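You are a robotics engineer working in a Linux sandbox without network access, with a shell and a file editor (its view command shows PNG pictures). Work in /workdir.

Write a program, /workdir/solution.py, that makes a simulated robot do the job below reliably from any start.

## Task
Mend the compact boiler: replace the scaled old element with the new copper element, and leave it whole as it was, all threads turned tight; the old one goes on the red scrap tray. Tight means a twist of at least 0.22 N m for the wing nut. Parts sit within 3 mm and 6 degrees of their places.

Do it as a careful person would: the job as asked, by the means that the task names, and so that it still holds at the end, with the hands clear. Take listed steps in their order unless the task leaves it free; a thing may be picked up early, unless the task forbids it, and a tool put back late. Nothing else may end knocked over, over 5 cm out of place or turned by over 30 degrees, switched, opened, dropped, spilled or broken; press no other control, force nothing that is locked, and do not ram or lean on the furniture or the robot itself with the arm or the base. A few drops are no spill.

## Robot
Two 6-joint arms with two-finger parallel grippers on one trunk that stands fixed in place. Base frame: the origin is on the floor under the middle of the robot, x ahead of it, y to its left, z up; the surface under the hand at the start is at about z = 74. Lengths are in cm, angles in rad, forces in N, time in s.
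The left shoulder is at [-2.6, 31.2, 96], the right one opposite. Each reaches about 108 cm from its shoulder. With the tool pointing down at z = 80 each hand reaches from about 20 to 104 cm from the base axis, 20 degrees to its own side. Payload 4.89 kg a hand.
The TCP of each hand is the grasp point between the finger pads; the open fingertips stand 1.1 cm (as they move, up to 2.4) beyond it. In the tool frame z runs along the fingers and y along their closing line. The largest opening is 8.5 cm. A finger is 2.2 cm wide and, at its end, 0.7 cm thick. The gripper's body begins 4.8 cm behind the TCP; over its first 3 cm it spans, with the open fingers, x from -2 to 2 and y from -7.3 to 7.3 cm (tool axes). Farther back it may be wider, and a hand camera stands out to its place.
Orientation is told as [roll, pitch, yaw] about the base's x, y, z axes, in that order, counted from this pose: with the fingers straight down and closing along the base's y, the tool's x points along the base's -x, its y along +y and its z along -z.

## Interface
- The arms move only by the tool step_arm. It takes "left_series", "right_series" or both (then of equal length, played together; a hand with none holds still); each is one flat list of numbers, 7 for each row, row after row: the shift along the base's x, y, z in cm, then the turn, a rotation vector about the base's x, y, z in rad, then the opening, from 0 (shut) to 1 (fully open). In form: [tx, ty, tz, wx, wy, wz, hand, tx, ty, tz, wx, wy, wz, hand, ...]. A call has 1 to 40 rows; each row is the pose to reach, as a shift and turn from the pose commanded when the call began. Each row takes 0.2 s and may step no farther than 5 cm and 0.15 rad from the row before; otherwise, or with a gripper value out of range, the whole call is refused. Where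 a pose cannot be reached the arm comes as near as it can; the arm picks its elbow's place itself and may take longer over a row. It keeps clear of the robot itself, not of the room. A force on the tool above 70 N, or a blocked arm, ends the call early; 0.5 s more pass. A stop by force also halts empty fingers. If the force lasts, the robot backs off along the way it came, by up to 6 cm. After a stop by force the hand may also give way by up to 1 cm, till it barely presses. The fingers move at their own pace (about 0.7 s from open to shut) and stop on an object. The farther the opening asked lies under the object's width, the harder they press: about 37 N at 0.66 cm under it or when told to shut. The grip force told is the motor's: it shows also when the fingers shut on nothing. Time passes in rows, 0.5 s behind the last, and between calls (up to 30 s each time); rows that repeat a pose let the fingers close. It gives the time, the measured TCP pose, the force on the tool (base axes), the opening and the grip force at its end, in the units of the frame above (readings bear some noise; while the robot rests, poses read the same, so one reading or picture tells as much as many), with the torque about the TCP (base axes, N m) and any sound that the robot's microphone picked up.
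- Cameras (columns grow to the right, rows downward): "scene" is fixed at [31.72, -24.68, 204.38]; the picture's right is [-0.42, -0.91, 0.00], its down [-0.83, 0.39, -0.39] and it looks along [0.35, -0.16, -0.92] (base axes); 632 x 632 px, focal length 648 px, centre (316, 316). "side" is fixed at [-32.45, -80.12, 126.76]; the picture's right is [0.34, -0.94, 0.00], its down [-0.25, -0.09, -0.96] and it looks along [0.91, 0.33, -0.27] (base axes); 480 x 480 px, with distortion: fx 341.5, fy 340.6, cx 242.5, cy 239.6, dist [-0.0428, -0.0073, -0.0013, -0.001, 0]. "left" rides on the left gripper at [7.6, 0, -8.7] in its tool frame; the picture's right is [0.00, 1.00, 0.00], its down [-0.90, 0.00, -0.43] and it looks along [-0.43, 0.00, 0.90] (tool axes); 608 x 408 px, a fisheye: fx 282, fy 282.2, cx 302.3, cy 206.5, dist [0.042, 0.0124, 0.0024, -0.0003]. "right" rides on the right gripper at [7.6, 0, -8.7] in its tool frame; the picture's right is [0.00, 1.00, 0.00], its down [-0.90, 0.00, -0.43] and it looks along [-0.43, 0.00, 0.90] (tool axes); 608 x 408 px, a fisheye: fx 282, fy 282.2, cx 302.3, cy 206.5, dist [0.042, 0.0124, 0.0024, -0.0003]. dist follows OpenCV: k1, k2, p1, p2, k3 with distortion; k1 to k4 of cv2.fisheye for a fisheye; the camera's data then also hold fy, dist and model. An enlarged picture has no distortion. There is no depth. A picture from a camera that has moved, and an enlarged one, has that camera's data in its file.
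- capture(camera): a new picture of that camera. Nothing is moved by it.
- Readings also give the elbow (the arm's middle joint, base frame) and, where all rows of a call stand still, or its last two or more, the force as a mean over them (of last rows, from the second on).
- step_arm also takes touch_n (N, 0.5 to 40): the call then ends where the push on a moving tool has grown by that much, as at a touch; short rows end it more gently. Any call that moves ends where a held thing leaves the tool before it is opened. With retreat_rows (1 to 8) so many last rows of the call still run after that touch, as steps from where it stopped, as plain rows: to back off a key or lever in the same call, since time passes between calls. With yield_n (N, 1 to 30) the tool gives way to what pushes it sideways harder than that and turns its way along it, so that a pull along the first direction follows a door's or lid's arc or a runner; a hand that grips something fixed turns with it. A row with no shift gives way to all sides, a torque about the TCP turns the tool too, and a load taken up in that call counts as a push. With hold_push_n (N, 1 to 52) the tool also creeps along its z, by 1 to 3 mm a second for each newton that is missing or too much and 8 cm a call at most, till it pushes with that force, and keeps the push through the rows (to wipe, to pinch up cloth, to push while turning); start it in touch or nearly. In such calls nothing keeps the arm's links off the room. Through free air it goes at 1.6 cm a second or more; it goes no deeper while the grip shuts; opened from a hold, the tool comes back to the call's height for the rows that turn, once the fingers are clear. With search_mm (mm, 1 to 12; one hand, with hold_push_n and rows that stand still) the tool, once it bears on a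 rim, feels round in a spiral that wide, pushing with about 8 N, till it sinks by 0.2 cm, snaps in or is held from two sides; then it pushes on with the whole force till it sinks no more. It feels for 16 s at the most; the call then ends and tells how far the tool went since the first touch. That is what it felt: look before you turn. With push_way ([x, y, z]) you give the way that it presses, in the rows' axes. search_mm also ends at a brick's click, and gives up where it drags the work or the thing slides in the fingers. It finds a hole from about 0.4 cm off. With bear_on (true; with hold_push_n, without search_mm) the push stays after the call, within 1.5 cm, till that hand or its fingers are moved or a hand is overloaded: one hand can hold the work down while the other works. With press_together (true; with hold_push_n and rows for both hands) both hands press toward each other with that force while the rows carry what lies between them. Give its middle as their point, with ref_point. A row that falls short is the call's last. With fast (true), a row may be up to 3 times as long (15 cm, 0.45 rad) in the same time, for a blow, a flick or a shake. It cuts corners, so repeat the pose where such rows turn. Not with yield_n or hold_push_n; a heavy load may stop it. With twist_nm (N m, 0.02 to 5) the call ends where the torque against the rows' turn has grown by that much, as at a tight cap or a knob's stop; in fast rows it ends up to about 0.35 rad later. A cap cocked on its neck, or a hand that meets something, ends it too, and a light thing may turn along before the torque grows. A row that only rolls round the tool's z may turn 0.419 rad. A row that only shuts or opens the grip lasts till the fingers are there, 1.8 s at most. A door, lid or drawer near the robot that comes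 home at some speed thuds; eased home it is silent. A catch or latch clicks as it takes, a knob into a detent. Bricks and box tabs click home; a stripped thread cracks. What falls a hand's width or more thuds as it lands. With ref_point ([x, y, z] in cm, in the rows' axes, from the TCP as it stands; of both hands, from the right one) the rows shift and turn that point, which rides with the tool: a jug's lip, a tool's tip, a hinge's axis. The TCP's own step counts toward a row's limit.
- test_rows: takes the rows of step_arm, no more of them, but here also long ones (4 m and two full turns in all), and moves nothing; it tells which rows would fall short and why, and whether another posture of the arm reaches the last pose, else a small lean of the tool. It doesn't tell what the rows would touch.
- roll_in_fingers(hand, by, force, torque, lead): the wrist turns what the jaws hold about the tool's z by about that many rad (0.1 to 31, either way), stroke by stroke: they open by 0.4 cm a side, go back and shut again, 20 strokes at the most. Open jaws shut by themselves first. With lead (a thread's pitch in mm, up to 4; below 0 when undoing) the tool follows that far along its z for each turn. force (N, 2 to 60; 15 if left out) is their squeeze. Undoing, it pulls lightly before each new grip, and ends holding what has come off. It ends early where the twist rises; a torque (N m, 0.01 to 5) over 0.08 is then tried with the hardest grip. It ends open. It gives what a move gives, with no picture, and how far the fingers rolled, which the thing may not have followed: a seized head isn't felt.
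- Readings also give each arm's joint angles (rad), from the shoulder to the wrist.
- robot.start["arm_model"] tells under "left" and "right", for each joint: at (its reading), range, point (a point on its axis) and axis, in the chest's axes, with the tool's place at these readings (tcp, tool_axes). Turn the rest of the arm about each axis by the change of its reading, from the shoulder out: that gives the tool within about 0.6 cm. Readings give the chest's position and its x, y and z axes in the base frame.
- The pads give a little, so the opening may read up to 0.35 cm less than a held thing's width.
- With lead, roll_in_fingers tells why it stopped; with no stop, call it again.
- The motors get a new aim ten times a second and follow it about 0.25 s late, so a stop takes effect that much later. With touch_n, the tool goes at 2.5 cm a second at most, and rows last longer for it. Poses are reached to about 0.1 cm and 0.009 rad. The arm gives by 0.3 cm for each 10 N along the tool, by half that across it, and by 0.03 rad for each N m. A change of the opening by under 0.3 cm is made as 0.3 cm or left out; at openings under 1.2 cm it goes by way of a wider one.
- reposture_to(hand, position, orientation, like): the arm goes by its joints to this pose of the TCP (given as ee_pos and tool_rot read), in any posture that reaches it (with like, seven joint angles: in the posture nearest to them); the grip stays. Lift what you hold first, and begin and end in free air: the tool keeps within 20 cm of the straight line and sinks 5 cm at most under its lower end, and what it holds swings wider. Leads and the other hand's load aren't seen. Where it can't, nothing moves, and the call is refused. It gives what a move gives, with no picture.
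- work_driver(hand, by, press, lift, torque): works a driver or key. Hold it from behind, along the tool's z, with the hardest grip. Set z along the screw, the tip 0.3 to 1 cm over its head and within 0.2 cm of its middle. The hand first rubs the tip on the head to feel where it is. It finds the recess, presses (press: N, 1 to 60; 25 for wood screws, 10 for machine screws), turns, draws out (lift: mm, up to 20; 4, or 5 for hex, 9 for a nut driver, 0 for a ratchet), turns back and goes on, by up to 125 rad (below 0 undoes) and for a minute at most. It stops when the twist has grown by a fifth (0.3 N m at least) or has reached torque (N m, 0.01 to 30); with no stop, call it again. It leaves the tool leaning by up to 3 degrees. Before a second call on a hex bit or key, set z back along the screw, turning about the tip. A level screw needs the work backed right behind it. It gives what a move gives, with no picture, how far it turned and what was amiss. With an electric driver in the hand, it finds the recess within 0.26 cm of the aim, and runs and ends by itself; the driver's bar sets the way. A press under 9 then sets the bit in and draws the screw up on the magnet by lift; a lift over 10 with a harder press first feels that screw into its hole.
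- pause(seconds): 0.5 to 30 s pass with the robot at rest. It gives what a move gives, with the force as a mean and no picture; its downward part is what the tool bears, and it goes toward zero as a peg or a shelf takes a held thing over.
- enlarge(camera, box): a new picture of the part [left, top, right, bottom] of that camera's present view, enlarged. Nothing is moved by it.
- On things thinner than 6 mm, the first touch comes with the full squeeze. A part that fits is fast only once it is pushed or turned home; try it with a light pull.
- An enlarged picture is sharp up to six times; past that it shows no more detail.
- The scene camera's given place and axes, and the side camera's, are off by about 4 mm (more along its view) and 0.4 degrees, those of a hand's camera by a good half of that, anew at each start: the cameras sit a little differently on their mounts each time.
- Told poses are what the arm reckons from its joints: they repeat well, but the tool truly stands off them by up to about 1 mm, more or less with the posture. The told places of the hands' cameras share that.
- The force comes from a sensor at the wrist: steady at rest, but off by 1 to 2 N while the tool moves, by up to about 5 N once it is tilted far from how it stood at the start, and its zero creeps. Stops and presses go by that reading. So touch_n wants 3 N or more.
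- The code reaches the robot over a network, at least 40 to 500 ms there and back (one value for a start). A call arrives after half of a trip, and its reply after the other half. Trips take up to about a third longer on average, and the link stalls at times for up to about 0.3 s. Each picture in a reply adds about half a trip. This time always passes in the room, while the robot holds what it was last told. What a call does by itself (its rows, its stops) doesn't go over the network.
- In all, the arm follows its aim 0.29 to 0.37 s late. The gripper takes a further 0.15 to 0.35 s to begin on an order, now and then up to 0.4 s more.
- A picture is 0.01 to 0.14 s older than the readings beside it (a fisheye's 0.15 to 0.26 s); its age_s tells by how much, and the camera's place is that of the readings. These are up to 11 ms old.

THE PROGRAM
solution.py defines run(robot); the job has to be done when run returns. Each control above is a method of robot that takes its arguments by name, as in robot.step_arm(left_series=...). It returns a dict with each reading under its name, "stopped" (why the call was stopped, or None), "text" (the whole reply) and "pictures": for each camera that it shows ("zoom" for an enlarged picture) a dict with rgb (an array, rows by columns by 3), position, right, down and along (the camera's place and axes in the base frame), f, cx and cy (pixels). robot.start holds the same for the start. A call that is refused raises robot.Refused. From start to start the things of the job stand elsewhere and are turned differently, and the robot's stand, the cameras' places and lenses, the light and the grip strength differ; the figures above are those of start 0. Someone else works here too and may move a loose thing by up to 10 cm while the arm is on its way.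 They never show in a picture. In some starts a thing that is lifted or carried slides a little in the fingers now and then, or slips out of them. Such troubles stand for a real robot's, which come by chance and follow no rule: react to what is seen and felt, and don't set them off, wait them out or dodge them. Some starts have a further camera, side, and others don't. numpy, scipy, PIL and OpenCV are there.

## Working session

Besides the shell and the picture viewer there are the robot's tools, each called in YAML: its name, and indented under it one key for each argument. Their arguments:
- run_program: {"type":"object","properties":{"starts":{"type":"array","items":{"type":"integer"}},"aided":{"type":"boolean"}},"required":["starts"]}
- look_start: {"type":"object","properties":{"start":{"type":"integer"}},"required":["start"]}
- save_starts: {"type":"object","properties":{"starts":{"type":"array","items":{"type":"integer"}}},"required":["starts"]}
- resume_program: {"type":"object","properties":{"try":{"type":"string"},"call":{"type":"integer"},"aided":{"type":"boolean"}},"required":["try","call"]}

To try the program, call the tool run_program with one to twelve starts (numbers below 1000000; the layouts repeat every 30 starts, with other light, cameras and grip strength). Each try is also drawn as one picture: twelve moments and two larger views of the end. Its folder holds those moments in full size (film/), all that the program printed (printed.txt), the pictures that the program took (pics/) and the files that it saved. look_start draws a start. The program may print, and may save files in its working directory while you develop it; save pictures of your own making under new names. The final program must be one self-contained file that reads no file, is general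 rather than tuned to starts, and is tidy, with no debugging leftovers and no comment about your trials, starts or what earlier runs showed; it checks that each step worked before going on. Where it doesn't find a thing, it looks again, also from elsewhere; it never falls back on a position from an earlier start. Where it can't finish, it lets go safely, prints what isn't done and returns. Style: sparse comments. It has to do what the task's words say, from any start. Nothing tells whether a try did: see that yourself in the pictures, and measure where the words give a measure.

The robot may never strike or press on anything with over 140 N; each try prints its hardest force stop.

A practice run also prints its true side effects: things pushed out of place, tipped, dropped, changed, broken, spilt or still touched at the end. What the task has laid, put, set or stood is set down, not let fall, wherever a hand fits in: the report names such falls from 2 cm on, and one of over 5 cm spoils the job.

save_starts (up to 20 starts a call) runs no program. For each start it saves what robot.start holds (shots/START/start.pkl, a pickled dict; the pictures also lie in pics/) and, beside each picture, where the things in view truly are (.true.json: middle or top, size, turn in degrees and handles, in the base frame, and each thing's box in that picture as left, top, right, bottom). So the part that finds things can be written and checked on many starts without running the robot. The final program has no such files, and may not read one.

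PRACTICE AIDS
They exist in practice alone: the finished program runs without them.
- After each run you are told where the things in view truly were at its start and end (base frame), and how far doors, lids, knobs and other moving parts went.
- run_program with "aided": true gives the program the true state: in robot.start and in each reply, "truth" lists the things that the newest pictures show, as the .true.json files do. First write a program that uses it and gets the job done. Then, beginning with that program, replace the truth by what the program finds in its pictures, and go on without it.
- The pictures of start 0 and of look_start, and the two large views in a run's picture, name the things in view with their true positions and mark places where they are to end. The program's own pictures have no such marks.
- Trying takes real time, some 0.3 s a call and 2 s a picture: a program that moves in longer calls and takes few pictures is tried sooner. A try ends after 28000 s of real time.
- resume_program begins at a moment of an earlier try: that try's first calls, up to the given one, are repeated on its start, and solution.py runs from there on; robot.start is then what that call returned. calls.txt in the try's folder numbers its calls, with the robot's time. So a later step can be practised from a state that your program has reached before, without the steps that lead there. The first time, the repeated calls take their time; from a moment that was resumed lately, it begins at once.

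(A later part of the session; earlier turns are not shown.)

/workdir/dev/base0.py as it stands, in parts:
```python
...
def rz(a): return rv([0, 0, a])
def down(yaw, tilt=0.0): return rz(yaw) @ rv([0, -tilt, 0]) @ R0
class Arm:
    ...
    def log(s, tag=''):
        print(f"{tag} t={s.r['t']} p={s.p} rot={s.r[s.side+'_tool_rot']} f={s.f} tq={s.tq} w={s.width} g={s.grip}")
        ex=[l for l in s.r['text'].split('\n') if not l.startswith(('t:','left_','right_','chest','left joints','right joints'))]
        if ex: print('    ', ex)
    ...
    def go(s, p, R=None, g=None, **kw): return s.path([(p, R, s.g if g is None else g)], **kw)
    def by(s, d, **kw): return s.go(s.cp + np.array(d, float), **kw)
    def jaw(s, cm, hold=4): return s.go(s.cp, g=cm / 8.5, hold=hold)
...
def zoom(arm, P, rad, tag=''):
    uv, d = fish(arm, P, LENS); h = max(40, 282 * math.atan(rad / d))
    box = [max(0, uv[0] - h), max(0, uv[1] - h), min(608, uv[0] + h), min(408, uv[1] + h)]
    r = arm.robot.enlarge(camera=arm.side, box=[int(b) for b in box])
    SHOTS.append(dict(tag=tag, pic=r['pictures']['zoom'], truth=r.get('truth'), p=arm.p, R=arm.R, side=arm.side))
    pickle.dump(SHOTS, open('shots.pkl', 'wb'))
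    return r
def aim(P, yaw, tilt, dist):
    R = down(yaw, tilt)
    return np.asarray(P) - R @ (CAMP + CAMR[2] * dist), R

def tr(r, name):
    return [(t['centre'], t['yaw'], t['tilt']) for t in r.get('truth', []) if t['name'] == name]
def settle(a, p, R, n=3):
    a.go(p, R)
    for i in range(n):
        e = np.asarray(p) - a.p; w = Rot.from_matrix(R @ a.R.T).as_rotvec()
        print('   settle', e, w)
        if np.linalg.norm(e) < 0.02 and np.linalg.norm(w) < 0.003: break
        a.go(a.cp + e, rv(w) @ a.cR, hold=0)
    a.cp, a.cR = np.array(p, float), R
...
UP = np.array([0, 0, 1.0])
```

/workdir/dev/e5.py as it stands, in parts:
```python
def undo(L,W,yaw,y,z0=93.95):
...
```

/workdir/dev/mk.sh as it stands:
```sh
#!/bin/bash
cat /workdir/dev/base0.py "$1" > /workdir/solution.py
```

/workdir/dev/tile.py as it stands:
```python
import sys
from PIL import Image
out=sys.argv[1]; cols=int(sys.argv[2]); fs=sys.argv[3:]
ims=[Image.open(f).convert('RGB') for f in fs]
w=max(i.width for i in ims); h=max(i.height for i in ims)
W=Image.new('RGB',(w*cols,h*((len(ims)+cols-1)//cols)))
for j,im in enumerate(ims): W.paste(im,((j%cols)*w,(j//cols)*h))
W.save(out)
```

```bash
cd /workdir; d=$(ls -d runs/* | tail -1); grep -v settle $d/printed.txt | cut -c1-130 | sed 's/, (\[80.4.*//' | paste - - | sed 's/rot=\[[^,]*,[^,]*,/rot=/; s/w=1.4. g=....//' | head -70
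```

```text
above t=173.9 p=[79.71 32.97 96.01] rot= 1.609] f=[-0.7  0.  -0.6] tq=[ 0.01 -0.09  0.01] 	[([79.7, 33.1, 94.2], -87.0, 1)
touch t=177.7 p=[79.67 32.87 94.71] rot= 1.609] f=[-0.6 -0.5  0. ] tq=[ 0.05 -0.08  0.01] 	     ["stopped in row 15 (left hand): the force on the tool changed by as much as was asked; the commanded pose now lies on the ro
[([79.7, 33.0, 92.9], -87.0, 0)	press t=179.2 p=[79.68 32.87 94.71] rot= 1.609] f=[-4.  -0.4  4. ] tq=[0.06 0.02 0.01] 
[([79.7, 33.0, 92.9], -87.0, 0)	q t=180.9 p=[79.64 32.89 94.69] rot= 0.834] f=[-5.3 -0.4  4.3] tq=[ 0.08 -0.1   0.03] 
[([79.7, 33.0, 92.9], -131.0, 0)	q t=182.7 p=[79.63 32.93 94.67] rot= 0.045] f=[-4.7  0.   3.9] tq=[ 0.   -0.09  0.06] 
[([79.7, 33.0, 92.9], -177.0, 0)	q t=184.4 p=[79.64 32.96 94.65] rot= -0.736] f=[-4.7 -0.5  4. ] tq=[ 0.08 -0.11  0.05] 
[([79.7, 33.0, 92.9], 139.0, 0)	q t=186.2 p=[79.68 32.98 94.63] rot= -1.525] f=[-2.   2.1  4.1] tq=[ 0.03 -0.06  0.03] 
[([79.7, 33.0, 92.8], 93.0, 0)	pulltest t=187.7 p=[79.68 32.98 94.64] rot= -1.527] f=[-0.3  2.3 -5.3] tq=[ 0.05 -0.16  0.03] 
[([79.7, 33.0, 92.8], 93.0, 0)	0 z=94.58 t=194.6 p=[79.68 32.88 94.51] rot= -1.531] f=[-5.3 -0.5  0.3] tq=[ 0.02 -0.16  0.05] 
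     [([79.7, 33.0, 92.8], -87.0, 0)	1 z=94.52 t=201.6 p=[79.69 32.88 94.47] rot= -1.524] f=[-1.5 -3.8 -0.7] tq=[ 0.11 -0.11  0.04] 
     [([79.7, 33.0, 92.7], 93.0, 0)	2 z=94.45 t=208.4 p=[79.67 32.9  94.46] rot= -1.527] f=[-4.8 -0.3 -0.2] tq=[ 0.01 -0.07  0.04] 
     [([79.7, 33.0, 92.7], -87.0, 0)	3 z=94.39 t=215.1 p=[79.7  32.93 94.39] rot= -1.525] f=[-4.4 -0.4 -0.4] tq=[ 0.08 -0.06  0.03] 
     [([79.7, 33.0, 92.6], 93.0, 0)	4 z=94.33 t=222.1 p=[79.71 32.93 94.31] rot= -1.524] f=[-3.5 -0.1 -0.1] tq=[ 0.   -0.07  0.04] 
     [([79.7, 33.0, 92.5], -88.0, 0)	5 z=94.27 t=228.9 p=[79.71 32.94 94.26] rot= -1.524] f=[-1.7 -0.1 -0.4] tq=[ 0.02 -0.12  0.05] 
     [([79.7, 33.0, 92.5], 93.0, 0)	6 z=94.20 t=235.8 p=[79.7  32.92 94.22] rot= -1.524] f=[-0.9 -0.2 -0.3] tq=[ 0.03 -0.07  0.04] 
     [([79.7, 33.0, 92.4], -87.0, 0)	7 z=94.14 t=242.7 p=[79.72 32.93 94.14] rot= -1.524] f=[-0.6 -0.3 -0.1] tq=[ 0.07 -0.04  0.04] 
     [([79.7, 33.0, 92.3], 93.0, 0)	8 z=94.08 t=249.6 p=[79.7  32.95 94.08] rot= -1.524] f=[-1.  -0.5 -0.4] tq=[ 0.07 -0.12  0.03] 
     [([79.7, 33.0, 92.3], -87.0, 0)	9 z=94.02 t=256.5 p=[79.72 32.93 93.99] rot= -1.524] f=[-0.7 -0.5 -0.4] tq=[ 0.09 -0.07  0.05] 
     [([79.7, 33.0, 92.2], 93.0, 0)	1.51 t=264.0 p=[79.73 32.92 94.03] rot= 1.517] f=[-1.1  0.3 -0.3] tq=[-0.03 -0.05  0.03] 
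     ([79.7, 33.0, 92.2], 87.0, 0)	1.41 t=265.1 p=[79.73 32.91 94.02] rot= 1.417] f=[-0.7 -0.6  0.5] tq=[ 0.08 -0.06  0.04] 
     ([79.7, 33.0, 92.2], 82.0, 0)	1.31 t=266.3 p=[79.73 32.91 94.02] rot= 1.317] f=[-0.9 -0.4  0. ] tq=[ 0.07 -0.1   0.04] 
     ([79.7, 33.0, 92.2], 76.0, 0)	1.21 t=267.4 p=[79.73 32.91 94.02] rot= 1.217] f=[-0.8 -0.4 -0.2] tq=[ 0.07 -0.08  0.03] 
     ([79.7, 33.0, 92.2], 70.0, 0)	1.11 t=268.6 p=[79.72 32.91 94.02] rot= 1.115] f=[-1.   0.1 -0.6] tq=[ 0.   -0.12  0.03] 
     ([79.7, 33.0, 92.2], 64.0, 0)	1.01 t=269.7 p=[79.72 32.92 94.02] rot= 1.019] f=[-0.7  0.1 -0.1] tq=[ 0.01 -0.07  0.05] 
     ([79.7, 33.0, 92.2], 59.0, 0)	0.91 t=270.8 p=[79.72 32.92 94.01] rot= 0.916] f=[-1.   0.1 -0.6] tq=[-0.01 -0.12  0.04] 
     ([79.7, 33.0, 92.2], 53.0, 0)	0.81 t=272.0 p=[79.72 32.92 94.01] rot= 0.819] f=[-0.8 -0.2 -0.3] tq=[ 0.04 -0.09  0.05] 
     ([79.7, 33.0, 92.2], 47.0, 0)	0.71 t=273.1 p=[79.72 32.92 94.01] rot= 0.719] f=[-0.7 -0.3 -0.4] tq=[ 0.06 -0.09  0.04] 
     ([79.7, 33.0, 92.2], 42.0, 0)	0.61 t=274.2 p=[79.72 32.92 94.01] rot= 0.62] f=[-1.1 -0.1  0. ] tq=[ 0.01 -0.12  0.04] 
     ([79.7, 33.0, 92.2], 36.0, 0)	0.51 t=275.4 p=[79.72 32.92 94.01] rot= 0.518] f=[-1.1 -0.7 -0.3] tq=[ 0.12 -0.13  0.03] 
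     ([79.7, 33.0, 92.2], 30.0, 0)	0.41 t=276.5 p=[79.72 32.92 94.  ] rot= 0.419] f=[-0.9 -0.6  0.3] tq=[ 0.1  -0.1   0.03] 
     ([79.7, 33.0, 92.2], 24.0, 0)	0.31 t=277.6 p=[79.71 32.92 94.  ] rot= 0.319] f=[-1.  -0.7 -0.2] tq=[ 0.15 -0.11  0.02] 
     ([79.7, 33.0, 92.2], 19.0, 0)	0.21 t=278.8 p=[79.71 32.92 94.  ] rot= 0.22] f=[-0.4 -0.4 -0.1] tq=[ 0.07 -0.01  0.04] 
     ([79.7, 33.0, 92.2], 13.0, 0)	0.11 t=279.9 p=[79.71 32.92 94.  ] rot= 0.12] f=[-0.7 -0.8  0. ] tq=[ 0.13 -0.07  0.03] 
     ([79.7, 33.0, 92.2], 7.0, 0)	0.01 t=281.0 p=[79.71 32.93 94.  ] rot= 0.019] f=[-0.6 -0.5  0.1] tq=[ 0.08 -0.07  0.02] 
     ([79.7, 33.0, 92.2], 1.0, 0)	-0.09 t=282.1 p=[79.71 32.93 93.99] rot= -0.08] f=[-1.  -0.4 -0.2] tq=[ 0.09 -0.12  0.04] 
     ([79.7, 33.0, 92.2], -4.0, 0)	-0.19 t=284.2 p=[79.71 32.93 93.99] rot= -0.183] f=[-0.6 -0.4  0. ] tq=[ 0.07 -0.02  0.03] 
     ([79.7, 33.0, 92.2], -10.0, 0)	-0.29 t=285.3 p=[79.71 32.93 93.99] rot= -0.283] f=[-1.1 -0.7 -3.2] tq=[ 0.1  -0.1   0.04] 
     ([79.7, 33.0, 92.2], -16.0, 0)	-0.39 t=286.5 p=[79.71 32.93 93.99] rot= -0.383] f=[-1.3 -0.7 -3.1] tq=[ 0.08 -0.09  0.04] 
     ([79.7, 33.0, 92.2], -21.0, 0)	-0.49 t=287.6 p=[79.72 32.93 93.99] rot= -0.485] f=[-1.2 -0.7 -3.5] tq=[ 0.09 -0.05  0.04] 
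     ([79.7, 33.0, 92.2], -27.0, 0)	-0.59 t=288.7 p=[79.72 32.93 93.98] rot= -0.583] f=[-1.  -0.9 -2.8] tq=[ 0.11 -0.03  0.03] 
     ([79.7, 33.0, 92.2], -33.0, 0)	-0.69 t=289.8 p=[79.72 32.94 93.98] rot= -0.681] f=[-1.4 -0.3 -3. ] tq=[ 0.02 -0.08  0.03] 
     ([79.7, 33.0, 92.2], -39.0, 0)	-0.79 t=291.0 p=[79.72 32.94 93.98] rot= -0.778] f=[-1.6 -0.2 -3.2] tq=[ 0.01 -0.12  0.04] 
     ([79.7, 33.0, 92.2], -44.0, 0)	-0.89 t=292.1 p=[79.72 32.94 93.98] rot= -0.885] f=[-1.5 -0.2 -3.4] tq=[ 0.   -0.1   0.03] 
     ([79.7, 33.0, 92.2], -50.0, 0)	-0.99 t=293.2 p=[79.72 32.94 93.98] rot= -0.981] f=[-1.5 -0.7 -3.2] tq=[ 0.06 -0.08  0.03] 
     ([79.7, 33.0, 92.2], -56.0, 0)	-1.09 t=294.3 p=[79.72 32.94 93.98] rot= -1.082] f=[-1.7 -0.5 -2.9] tq=[ 0.04 -0.13  0.04] 
     ([79.7, 33.0, 92.2], -62.0, 0)	-1.19 t=295.6 p=[79.73 32.94 93.97] rot= -1.182] f=[-1.9 -1.1 -2.9] tq=[ 0.12 -0.17  0.05] 
     ([79.7, 33.0, 92.2], -67.0, 0)	-1.29 t=296.6 p=[79.73 32.94 93.97] rot= -1.285] f=[-1.3 -0.7 -3.7] tq=[ 0.09 -0.1   0.04] 
     ([79.7, 33.0, 92.2], -73.0, 0)	-1.39 t=297.8 p=[79.73 32.94 93.97] rot= -1.381] f=[-1.5 -0.9 -2.9] tq=[ 0.2  -0.07  0.05] 
     ([79.7, 33.0, 92.2], -79.0, 0)	-1.49 t=298.9 p=[79.73 32.94 93.97] rot= -1.48] f=[-1.1 -1.2 -3.2] tq=[ 0.15 -0.1   0.11] 
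     ([79.7, 33.0, 92.2], -84.0, 0)	-1.59 t=300.0 p=[79.73 32.94 93.97] rot= -1.574] f=[-1.3 -1.  -3.2] tq=[ 0.09 -0.12  0.18] 
     ([79.7, 33.0, 92.2], -90.0, 0)	-1.69 t=301.1 p=[79.74 32.95 93.97] rot= -1.677] f=[-1.1 -0.6 -3.4] tq=[ 0.03 -0.07  0.25] 
     ([79.7, 33.0, 92.2], -94.0, 0)	-1.79 t=302.2 p=[79.74 32.95 93.98] rot= -1.777] f=[-1.  -0.7 -3.4] tq=[ 0.05 -0.05  0.34] w=1.53 g=46.8
     ([79.7, 33.0, 92.2], -98.0, 0)	-1.89 t=303.4 p=[79.74 32.95 93.99] rot= -1.873] f=[-1.3 -1.1 -3. ] tq=[ 0.14 -0.01  0.37] w=1.53 g=47.1
     ([79.7, 33.0, 92.2], -102.0, 0)	-1.99 t=304.4 p=[79.75 32.96 94.  ] rot= -1.972] f=[-1.4 -0.8 -3. ] tq=[ 0.12 -0.14  0.34] w=1.56 g=46.7
     ([79.7, 33.0, 92.2], -102.0, 0)	-2.09 t=305.6 p=[79.76 32.97 94.01] rot= -2.074] f=[-1.  -0.5 -0.5] tq=[ 0.11 -0.07  0.24] w=1.59 g=47.0
     ([79.7, 33.0, 92.2], -102.0, 0)	-2.19 t=306.7 p=[79.76 32.97 94.02] rot= -2.18] f=[-1.  -0.2 -0.7] tq=[ 0.05 -0.1   0.18] w=1.59 g=47.1
     ([79.7, 33.0, 92.2], -102.0, 0)	-2.29 t=307.8 p=[79.76 32.96 94.03] rot= -2.27] f=[-1.4 -0.9 -0.5] tq=[-0.06 -0.11  0.46] w=1.59 g=46.6
     ([79.7, 33.0, 92.2], -103.0, 0)	-2.39 t=308.9 p=[79.76 32.96 94.03] rot= -2.365] f=[-0.9 -0.3 -0.7] tq=[ 0.01 -0.16  0.58] w=1.59 g=46.3
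     ([79.7, 33.0, 92.2], -108.0, 0)	-2.49 t=310.1 p=[79.76 32.96 94.03] rot= -2.464] f=[-0.6 -1.1 -0.7] tq=[ 0.36 -0.08  0.6 ] w=1.59 g=47.4
     ([79.7, 33.0, 92.2], -113.0, 0)	-2.59 t=311.1 p=[79.76 32.96 94.03] rot= -2.559] f=[-1.5 -2.1  0. ] tq=[ 0.07 -0.09  0.72] w=1.59 g=47.1
     ([79.7, 33.0, 92.2], -118.0, 0)	-2.69 t=312.3 p=[79.76 32.96 94.03] rot= -2.655] f=[-1.4 -1.4  0. ] tq=[ 0.45 -0.17  0.82] w=1.59 g=46.9
     ([79.7, 33.0, 92.2], -123.0, 0)	
```

```bash
cd /workdir/dev && sed -n '1,/return p/p' e5.py | sed 's/L.log(f.{k} z.*$/pass/' > e7.py && cat >> e7.py <<'E'
def views(L,P,yaw,tag,rad,lst):
    for yw,tl,d in lst:
        p,R=aim(P,yaw+yw,tl,d); L.go(p,R); zoom(L,P,rad,tag)
def run(robot):
    L=Arm(robot,'left')
    C=np.array([80.03,25.12,0]); yaw=math.radians(2.3); B=rz(yaw)
    W=lambda x,y,z: C+B@np.array([x,y,z])
    robot.capture(camera='left')
    L.go(W(-8.7,5.6,97),down(yaw)); L.go(W(-8.7,5.6,94.2)); L.go(W(-8.7,5.6,92),step=0.1,touch_n=3); L.log('nut down'); print(tr(L.r,'wing nut'))
    L.jaw(3,hold=0); L.by([0,0,5]); print(tr(L.r,'wing nut'))
    undo(L,W,yaw,-7.8); L.log('off'); print(tr(L.r,'wing nut'))
    L.by([0,0,2],step=0.5)
    L.go(W(-8.7,2.8,97),down(yaw)); L.go(W(-8.7,2.8,94.2)); L.go(W(-8.7,2.8,92),step=0.1,touch_n=3); L.log('nut down'); print(tr(L.r,'wing nut'))
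    L.jaw(3,hold=0); L.by([0,0,7]); L.jaw(8.5,hold=0); print(tr(L.r,'wing nut'))
    views(L,W(-8.7,4,91),yaw,'nuts',5,[(0,0.3,20),(-1.57,0.4,20)])
    views(L,W(0,0,91),yaw,'frame',11,[(0,0,22),(-1.57,0.2,22)])
    L.go(W(0,0,98),down(yaw-math.pi/2),g=7/8.5); settle(L,W(0,0,95),down(yaw-math.pi/2)); L.go(W(0,0,92.9),step=0.5,touch_n=4); L.log('at frame')
    L.jaw(0,hold=0); L.log('grip')
    L.go(W(0,0,96.4),step=0.3); L.log('lifted'); print(tr(L.r,'clamp frame'))
    zoom(L,L.p-UP*2,9,'frame_hand')
    L.go(W(-8.7,-7.6,96.4)); L.go(W(-8.7,-7.6,93.5)); L.go(W(-8.7,-7.6,91),step=0.1,touch_n=3); L.log('frame down'); print(tr(L.r,'clamp frame'))
    L.jaw(7,hold=0); L.by([0,0,7]); L.jaw(8.5,hold=0); print(tr(L.r,'clamp frame'))
    views(L,W(-8.7,-7.6,91),yaw,'framepark',11,[(0,0.5,24)])
    views(L,W(0,0,91),yaw,'old',11,[(0,0,22),(0,0.6,22),(-1.57,0.2,22),(1.57,0.2,22)])
    L.go(W(0,0,98),down(yaw),g=3.6/8.5); settle(L,W(0,0,95.5),down(yaw)); L.go(W(0,0,93.8),step=0.5,touch_n=4); L.log('at boss')
    L.jaw(0,hold=0); L.log('grip'); zoom(L,L.p-UP*2,8,'el_hand')
    for i in range(4): L.by([0,0,0.3]); L.log('pull'); print(tr(L.r,'scaled old element'),tr(L.r,'oval gasket'))
    L.go(W(0,0,106.5),step=1); L.log('out'); print(tr(L.r,'scaled old element'),tr(L.r,'oval gasket'))
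    zoom(L,L.p-UP*4,9,'el_hand')
    robot.enlarge(camera='scene',box=[200,250,380,430])
E
./mk.sh e7.py
```

```text
(no output)
```

resume_program:
  try: "007_start8"
  call: 62
  aided: true

```text
start 8: the program ran to its end; ended at 388 s after 82 calls; force stops 0; side effects: sh old element is still touched; picture: runs/009_start8/film.png
truly, at the start (base frame, cm): new copper element middle [90.1, -2.5, 81.3], turned 27.0 degrees; service cover middle [80.0, 25.2, 93.6], turned -88.0 degrees; red scrap tray top [78.9, 51.6, 75.6], turned -88.0 degrees; scrap tray middle [78.9, 51.6, 76.7], turned -88.0 degrees; compact boiler middle [81.0, 25.2, 83.9], turned -88.0 degrees
truly, at the end (base frame, cm): oval gasket middle [80.0, 25.2, 90.0], turned -88.0 degrees; new copper element middle [90.1, -2.4, 81.3], turned 27.0 degrees; clamp frame middle [71.6, 17.3, 90.9], turned -88.0 degrees; wing nut middle [71.2, 30.7, 91.2], turned -178.0 degrees; wing nut middle [71.2, 27.7, 91.2], turned 3.0 degrees; stem thermostat middle [71.1, -8.2, 80.6], turned -87.0 degrees; service cover middle [78.0, 51.7, 82.4], turned -88.0 degrees; scaled old element middle [80.0, 25.3, 99.8], turned -88.0 degrees; compact boiler middle [81.0, 25.3, 83.9], turned -88.0 degrees; repair board middle [78.8, 25.1, 79.7], turned -88.0 degrees; scrap tray middle [78.9, 51.7, 76.7], turned -88.0 degrees
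.0
     ["stopped in row 15 (left hand): the force on the tool changed by as much as was asked; the commanded pose now lies on the row's line, as far along as the tool got"]
[([71.2, 30.5, 91.2], -176.0, 0), ([71.2, 27.7, 91.3], 2.0, 0)]
[([71.2, 30.7, 91.2], -178.0, 0), ([71.2, 27.7, 91.2], 3.0, 0)]
   settle [-0.02  0.06  0.01] [ 0.003 -0.002  0.   ]
   settle [-0.02 -0.05 -0.01] [-0.005 -0.001 -0.001]
   settle [-0.02 -0.04 -0.01] [ 0.004 -0.002  0.   ]
at frame t=328.3 p=[80.   25.08 92.87] rot=[0.004, 0.002, -1.531] f=[-1.   0.2 -0.2] tq=[-0.02 -0.13  0.02] w=7.05 g=0.0
grip t=330.5 p=[80.   25.08 92.89] rot=[0.004, 0.002, -1.531] f=[-0.9  0.1  0. ] tq=[ 0.   -0.11  0.03] w=5.61 g=46.2
lifted t=334.1 p=[79.98 25.08 96.37] rot=[0.004, 0.002, -1.531] f=[-0.2  0.  -2.1] tq=[ 0.    0.   -0.01] w=5.61 g=46.2
[([80.0, 25.2, 95.0], -88.0, 0)]
frame down t=341.3 p=[71.56 17.13 92.3 ] rot=[0.004, 0.002, -1.531] f=[-0.3 -0.5 -0.5] tq=[ 0.12 -0.05 -0.01] w=5.61 g=45.8
     ["stopped in row 15 (left hand): the force on the tool changed by as much as was asked; the commanded pose now lies on the row's line, as far along as the tool got"]
[([71.6, 17.3, 90.9], -88.0, 0)]
[([71.6, 17.3, 90.9], -88.0, 0)]
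   settle [-0.03  0.02 -0.02] [-0.002  0.002  0.003]
   settle [-0.03  0.01 -0.01] [-0.002 -0.     0.003]
   settle [0.05 0.02 0.07] [ 0.007  0.001 -0.005]
at boss t=376.0 p=[80.   25.21 93.82] rot=[0.002, 0.0, 0.037] f=[ 0.  -0.4  0.4] tq=[0.06 0.01 0.02] w=3.6 g=0.1
grip t=377.7 p=[80.   25.19 93.84] rot=[0.0, 0.0, 0.037] f=[ 0.  -1.6  0.4] tq=[0.11 0.   0.02] w=2.04 g=46.2
pull t=379.4 p=[80.01 25.19 94.04] rot=[0.002, 0.0, 0.037] f=[-0.7  0.  -3. ] tq=[ 0.01 -0.1   0.01] w=2.04 g=47.2
[([80.0, 25.3, 87.3], -88.0, 0)] [([80.0, 25.2, 90.0], -88.0, 0)]
pull t=380.8 p=[80.03 25.19 94.31] rot=[0.002, 0.0, 0.037] f=[-1.   0.1 -3.4] tq=[-0.03 -0.13  0.  ] w=2.04 g=47.1
[([80.0, 25.3, 87.6], -88.0, 0)] [([80.0, 25.2, 90.0], -88.0, 0)]
pull t=382.1 p=[80.04 25.18 94.7 ] rot=[0.002, 0.0, 0.037] f=[-0.3 -0.2 -3.3] tq=[ 0.02 -0.04 -0.01] w=2.04 g=46.5
[([80.0, 25.3, 87.9], -88.0, 0)] [([80.0, 25.2, 90.0], -88.0, 0)]
pull t=383.5 p=[80.02 25.19 95.04] rot=[0.002, 0.0, 0.037] f=[-0.4 -0.6 -3.1] tq=[ 0.08 -0.05  0.  ] w=2.04 g=46.6
[([80.1, 25.3, 88.3], -88.0, 0)] [([80.0, 25.2, 90.0], -88.0, 0)]
out t=387.0 p=[ 79.99  25.21 106.51] rot=[0.002, 0.0, 0.037] f=[-0.8  0.1 -3.4] tq=[-0.02 -0.12 -0.02] w=2.04 g=47.0
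[([80.0, 25.3, 99.8], -88.0, 0)] [([80.0, 25.2, 90.0], -88.0, 0)]
```

```bash
cd /workdir; d=$(ls -d runs/* | tail -1); echo $d; tail -2 $d/calls.txt; grep -v -e settle -e stopped $d/printed.txt | cut -c1-130 | head -24; ls $d/pics/*zoom.png | wc -l; python3 dev/tile.py /tmp/a.png 3 $(ls $d/pics/*zoom.png | tail -13 | head -6);  python3 dev/tile.py /tmp/b.png 3 $(ls $d/pics/*zoom.png | tail -7 | head -6)
```

```text
runs/009_start8
143 387.2 s enlarge
144 387.6 s enlarge
nut down t=181.1 p=[71.12 30.36 93.02] rot=[-0.002, 0.002, 0.047] f=[-1.2 -0.1  1.3] tq=[ 0.04 -0.17  0.02] w=1.47 g=46.8
[([71.2, 30.5, 91.3], -176.0, 1), ([80.4, 17.4, 92.2], -88.0, 0)]
[([71.2, 30.5, 91.2], -176.0, 0), ([80.4, 17.4, 92.2], -88.0, 0)]
at nut t=194.9 p=[80.35 17.33 93.96] rot=[0.0, 0.005, -1.534] f=[-0.5 -0.2 -0.1] tq=[ 0.04 -0.08  0.01] w=4.35 g=0.0
off t=290.2 p=[80.35 17.31 95.  ] rot=[0.001, 0.001, 1.611] f=[-0.2 -0.3 -0.6] tq=[ 0.04 -0.01 -0.01] w=1.47 g=47.0
[([71.2, 30.5, 91.2], -176.0, 0), ([80.4, 17.4, 93.2], 92.0, 0)]
nut down t=300.8 p=[71.2  27.62 93.04] rot=[0.003, 0.004, 0.044] f=[-0.2  0.2  0.4] tq=[-0.02 -0.02  0.  ] w=1.47 g=47.0
[([71.2, 30.5, 91.2], -176.0, 0), ([71.2, 27.7, 91.3], 2.0, 0)]
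[([71.2, 30.7, 91.2], -178.0, 0), ([71.2, 27.7, 91.2], 3.0, 0)]
at frame t=328.3 p=[80.   25.08 92.87] rot=[0.004, 0.002, -1.531] f=[-1.   0.2 -0.2] tq=[-0.02 -0.13  0.02] w=7.05 g=0.0
grip t=330.5 p=[80.   25.08 92.89] rot=[0.004, 0.002, -1.531] f=[-0.9  0.1  0. ] tq=[ 0.   -0.11  0.03] w=5.61 g=46.2
lifted t=334.1 p=[79.98 25.08 96.37] rot=[0.004, 0.002, -1.531] f=[-0.2  0.  -2.1] tq=[ 0.    0.   -0.01] w=5.61 g=46.2
[([80.0, 25.2, 95.0], -88.0, 0)]
frame down t=341.3 p=[71.56 17.13 92.3 ] rot=[0.004, 0.002, -1.531] f=[-0.3 -0.5 -0.5] tq=[ 0.12 -0.05 -0.01] w=5.61 g=45.8
[([71.6, 17.3, 90.9], -88.0, 0)]
[([71.6, 17.3, 90.9], -88.0, 0)]
at boss t=376.0 p=[80.   25.21 93.82] rot=[0.002, 0.0, 0.037] f=[ 0.  -0.4  0.4] tq=[0.06 0.01 0.02] w=3.6 g=0.1
grip t=377.7 p=[80.   25.19 93.84] rot=[0.0, 0.0, 0.037] f=[ 0.  -1.6  0.4] tq=[0.11 0.   0.02] w=2.04 g=46.2
pull t=379.4 p=[80.01 25.19 94.04] rot=[0.002, 0.0, 0.037] f=[-0.7  0.  -3. ] tq=[ 0.01 -0.1   0.01] w=2.04 g=47.2
[([80.0, 25.3, 87.3], -88.0, 0)] [([80.0, 25.2, 90.0], -88.0, 0)]
pull t=380.8 p=[80.03 25.19 94.31] rot=[0.002, 0.0, 0.037] f=[-1.   0.1 -3.4] tq=[-0.03 -0.13  0.  ] w=2.04 g=47.1
[([80.0, 25.3, 87.6], -88.0, 0)] [([80.0, 25.2, 90.0], -88.0, 0)]
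pull t=382.1 p=[80.04 25.18 94.7 ] rot=[0.002, 0.0, 0.037] f=[-0.3 -0.2 -3.3] tq=[ 0.02 -0.04 -0.01] w=2.04 g=46.5
[([80.0, 25.3, 87.9], -88.0, 0)] [([80.0, 25.2, 90.0], -88.0, 0)]
14
```

View /tmp/a.png

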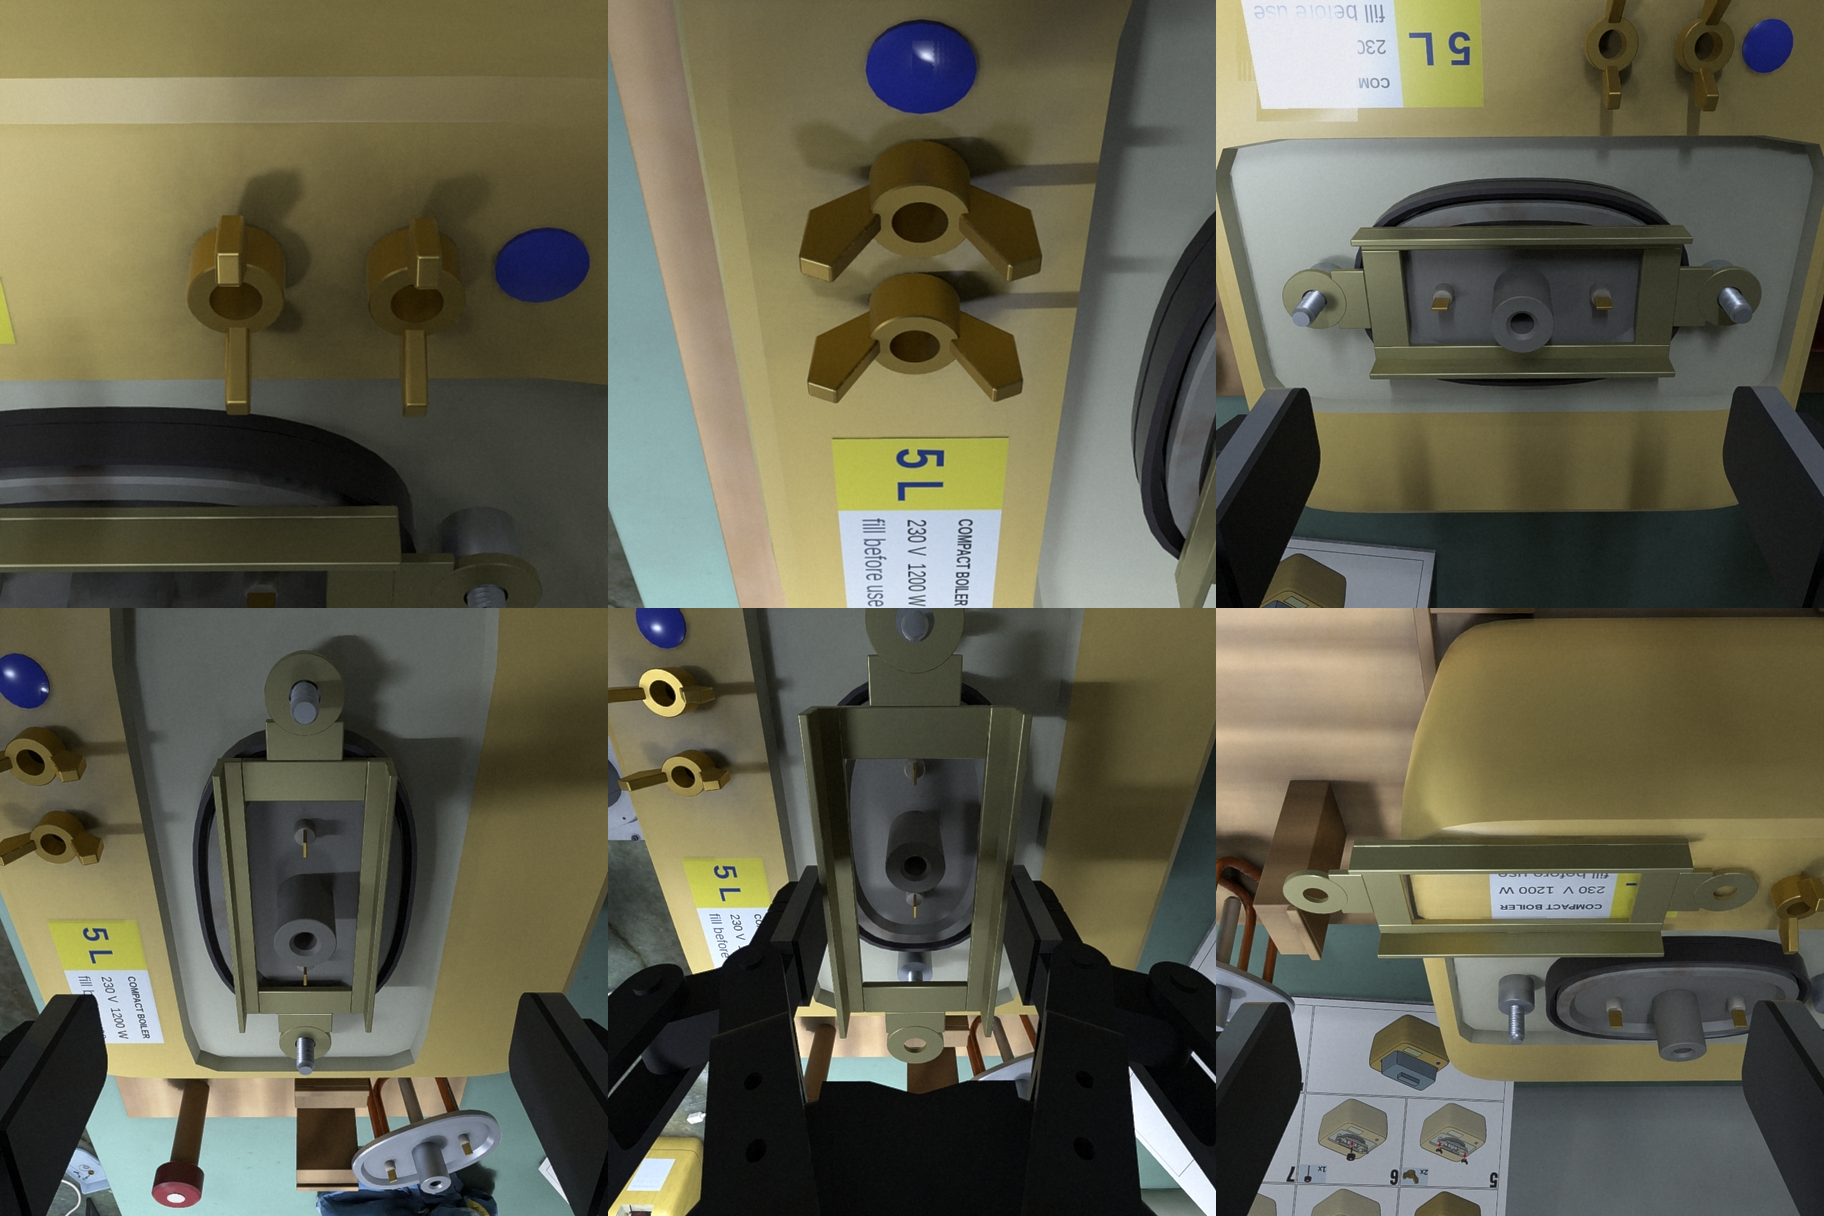

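View /tmp/b.png

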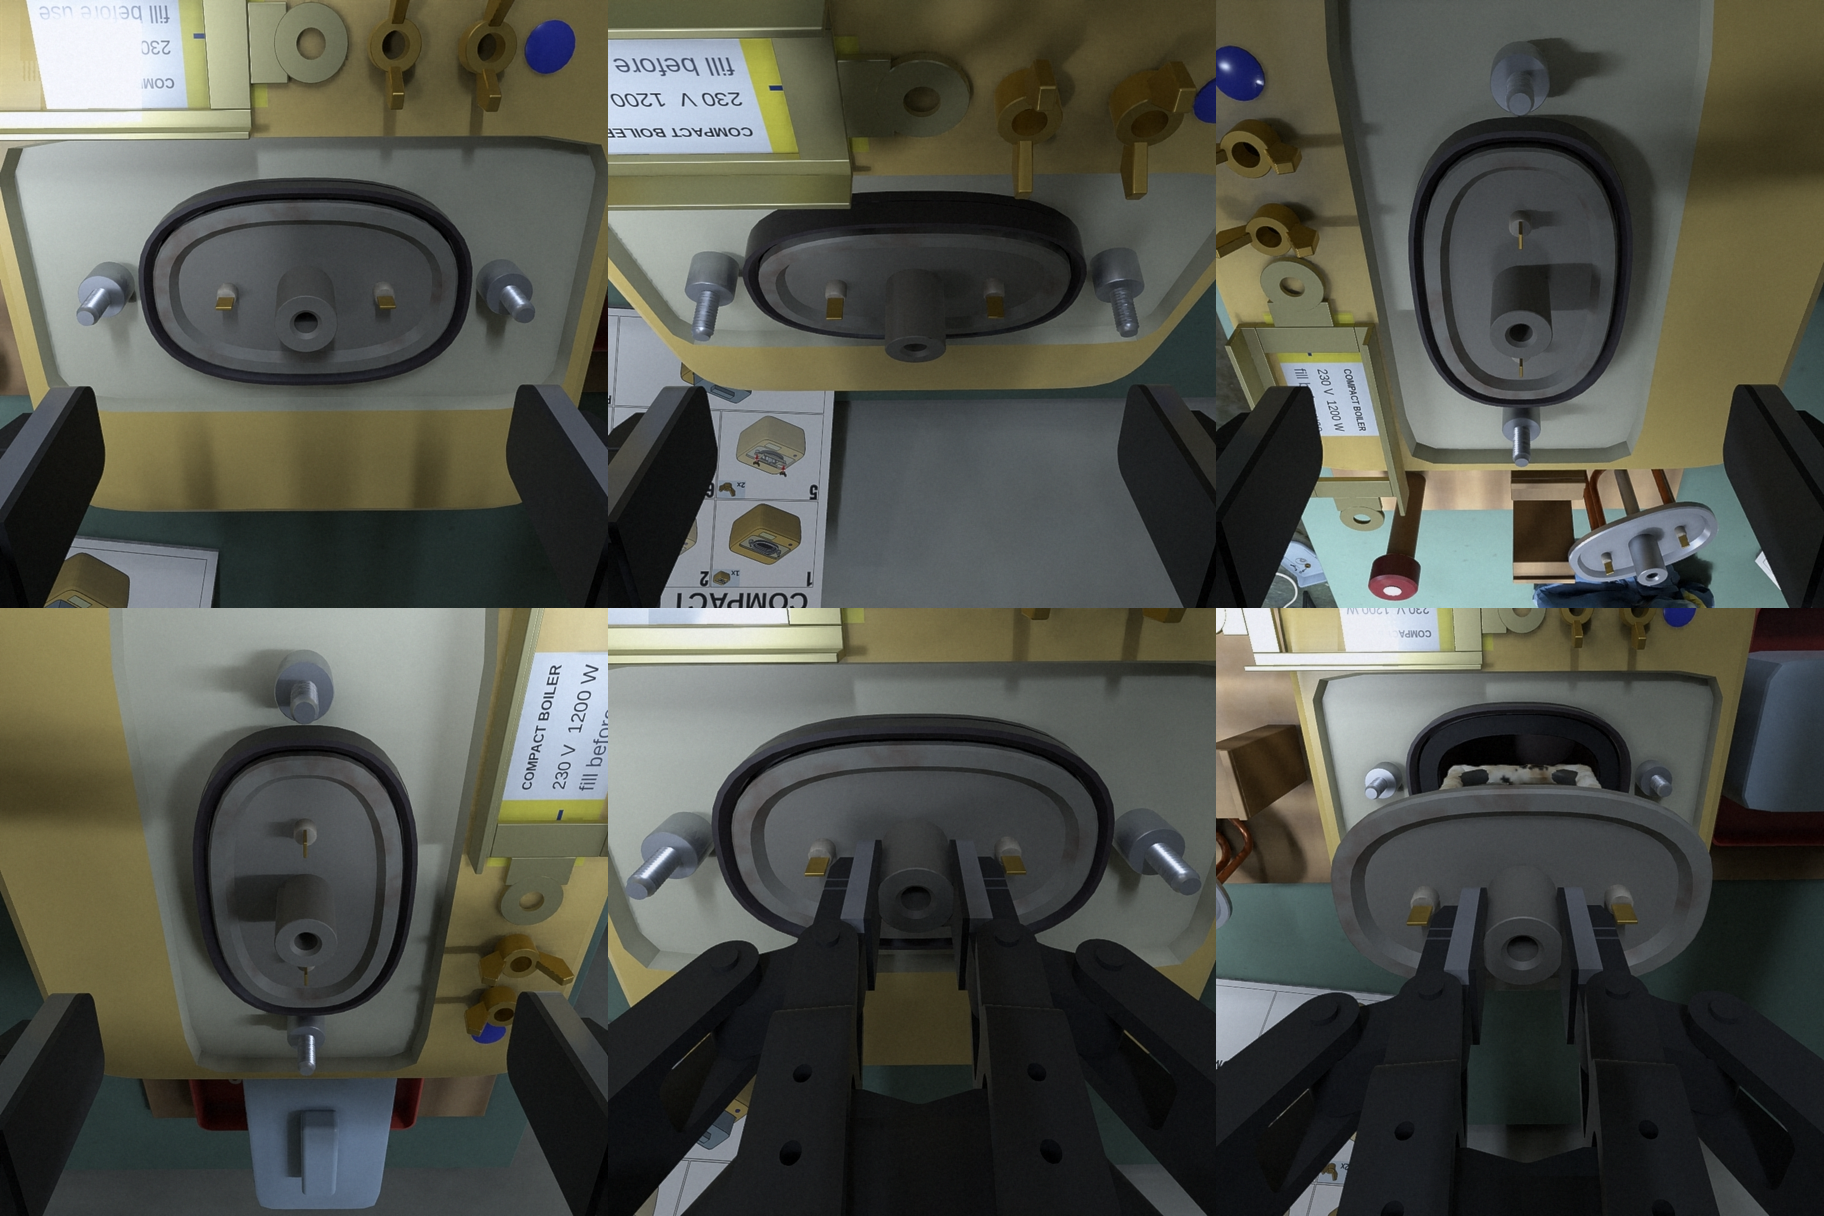

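```bash
cd /workdir/dev && cat > e8.py <<'E'
def views(L,P,yaw,tag,rad,lst):
    for yw,tl,d in lst:
        p,R=aim(P,yaw+yw,tl,d); L.go(p,R); zoom(L,P,rad,tag)
def run(robot):
    L=Arm(robot,'left')
    C=np.array([80.03,25.12,0]); yaw=math.radians(2.3); B=rz(yaw)
    W=lambda x,y,z: C+B@np.array([x,y,z])
    robot.capture(camera='left')
    L.go(W(-10,-24,106.5)); L.go(W(-10,-24,89.2)); L.go(W(-10,-24,86),step=0.15,touch_n=3); L.log('down'); print(tr(L.r,'scaled old element'))
    L.jaw(3.2,hold=2); print(tr(L.r,'scaled old element')); L.by([0,0,12]); L.jaw(8.5,hold=0); print(tr(L.r,'scaled old element'))
    views(L,W(-10,-24,82),yaw,'oldstand',9,[(0,0,30),(0,0.6,28),(0.3,1.0,28)])
    L.go(W(-15,-10,104),down(yaw))
    views(L,np.array([90.1,-2.45,83]),yaw,'new',8,[(0,0.0,31),(-0.9,0.25,30),(0.9,0.1,30)])
    L.go(W(-5,-10,104),down(yaw))
    views(L,W(0,0,90),yaw,'empty',11,[(0,0,22),(0,0.5,24),(-1.57,0.0,22),(1.57,0.0,22)])
    views(L,W(0,26.5,83),yaw,'cover',14,[(0,0,28),(0,0.6,30),(1.57,0.2,28)])
E
./mk.sh e8.py
```

```text
(no output)
```

resume_program:
  try: "009_start8"
  call: 144
  aided: true

```text
start 8: the program ran to its end; ended at 448 s after 36 calls; force stops 0; side effects: none; picture: runs/010_start8/film.png
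truly, at the start (base frame, cm): new copper element middle [90.1, -2.5, 81.3], turned 27.0 degrees; service cover middle [80.0, 25.2, 93.6], turned -88.0 degrees; red scrap tray top [78.9, 51.6, 75.6], turned -88.0 degrees; scrap tray middle [78.9, 51.6, 76.7], turned -88.0 degrees; compact boiler middle [81.0, 25.2, 83.9], turned -88.0 degrees
truly, at the end (base frame, cm): oval gasket middle [80.0, 25.2, 90.0], turned -88.0 degrees; new copper element middle [90.1, -2.4, 81.3], turned 27.0 degrees; clamp frame middle [71.6, 17.3, 90.9], turned -88.0 degrees; wing nut middle [71.2, 30.7, 91.2], turned -178.0 degrees; wing nut middle [71.2, 27.7, 91.2], turned 3.0 degrees; stem thermostat middle [71.1, -8.2, 80.6], turned -87.0 degrees; service cover middle [78.0, 51.7, 82.4], turned -88.0 degrees; scaled old element middle [71.0, 0.6, 81.2], turned -88.0 degrees; scrap tray middle [78.9, 51.7, 76.7], turned -88.0 degrees; compact boiler middle [81.0, 25.3, 83.9], turned -88.0 degrees; repair board middle [78.8, 25.1, 79.7], turned -88.0 degrees
down t=395.5 p=[71.01  0.65 88.02] rot=[0.002, -0.002, 0.036] f=[-0.7 -0.8 -1.9] tq=[ 0.11 -0.1   0.01] w=2.04 g=46.8
     ["stopped in row 11 (left hand): the force on the tool changed by as much as was asked; the commanded pose now lies on the row's line, as far along as the tool got"]
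[([71.0, 0.8, 81.2], -88.0, 0)]
[([71.0, 0.6, 81.2], -88.0, 1)]
[([71.0, 0.6, 81.2], -88.0, 1)]
```

```bash
cd /workdir; d=$(ls -d runs/* | tail -1); echo $d; tail -1 $d/calls.txt; ls $d/pics/*zoom.png | wc -l; python3 dev/tile.py /tmp/a.png 3 $(ls $d/pics/*zoom.png | tail -13 | head -6);  python3 dev/tile.py /tmp/b.png 3 $(ls $d/pics/*zoom.png | tail -7 | sed 4d)
```

```text
runs/010_start8
180 447.6 s enlarge
14
```

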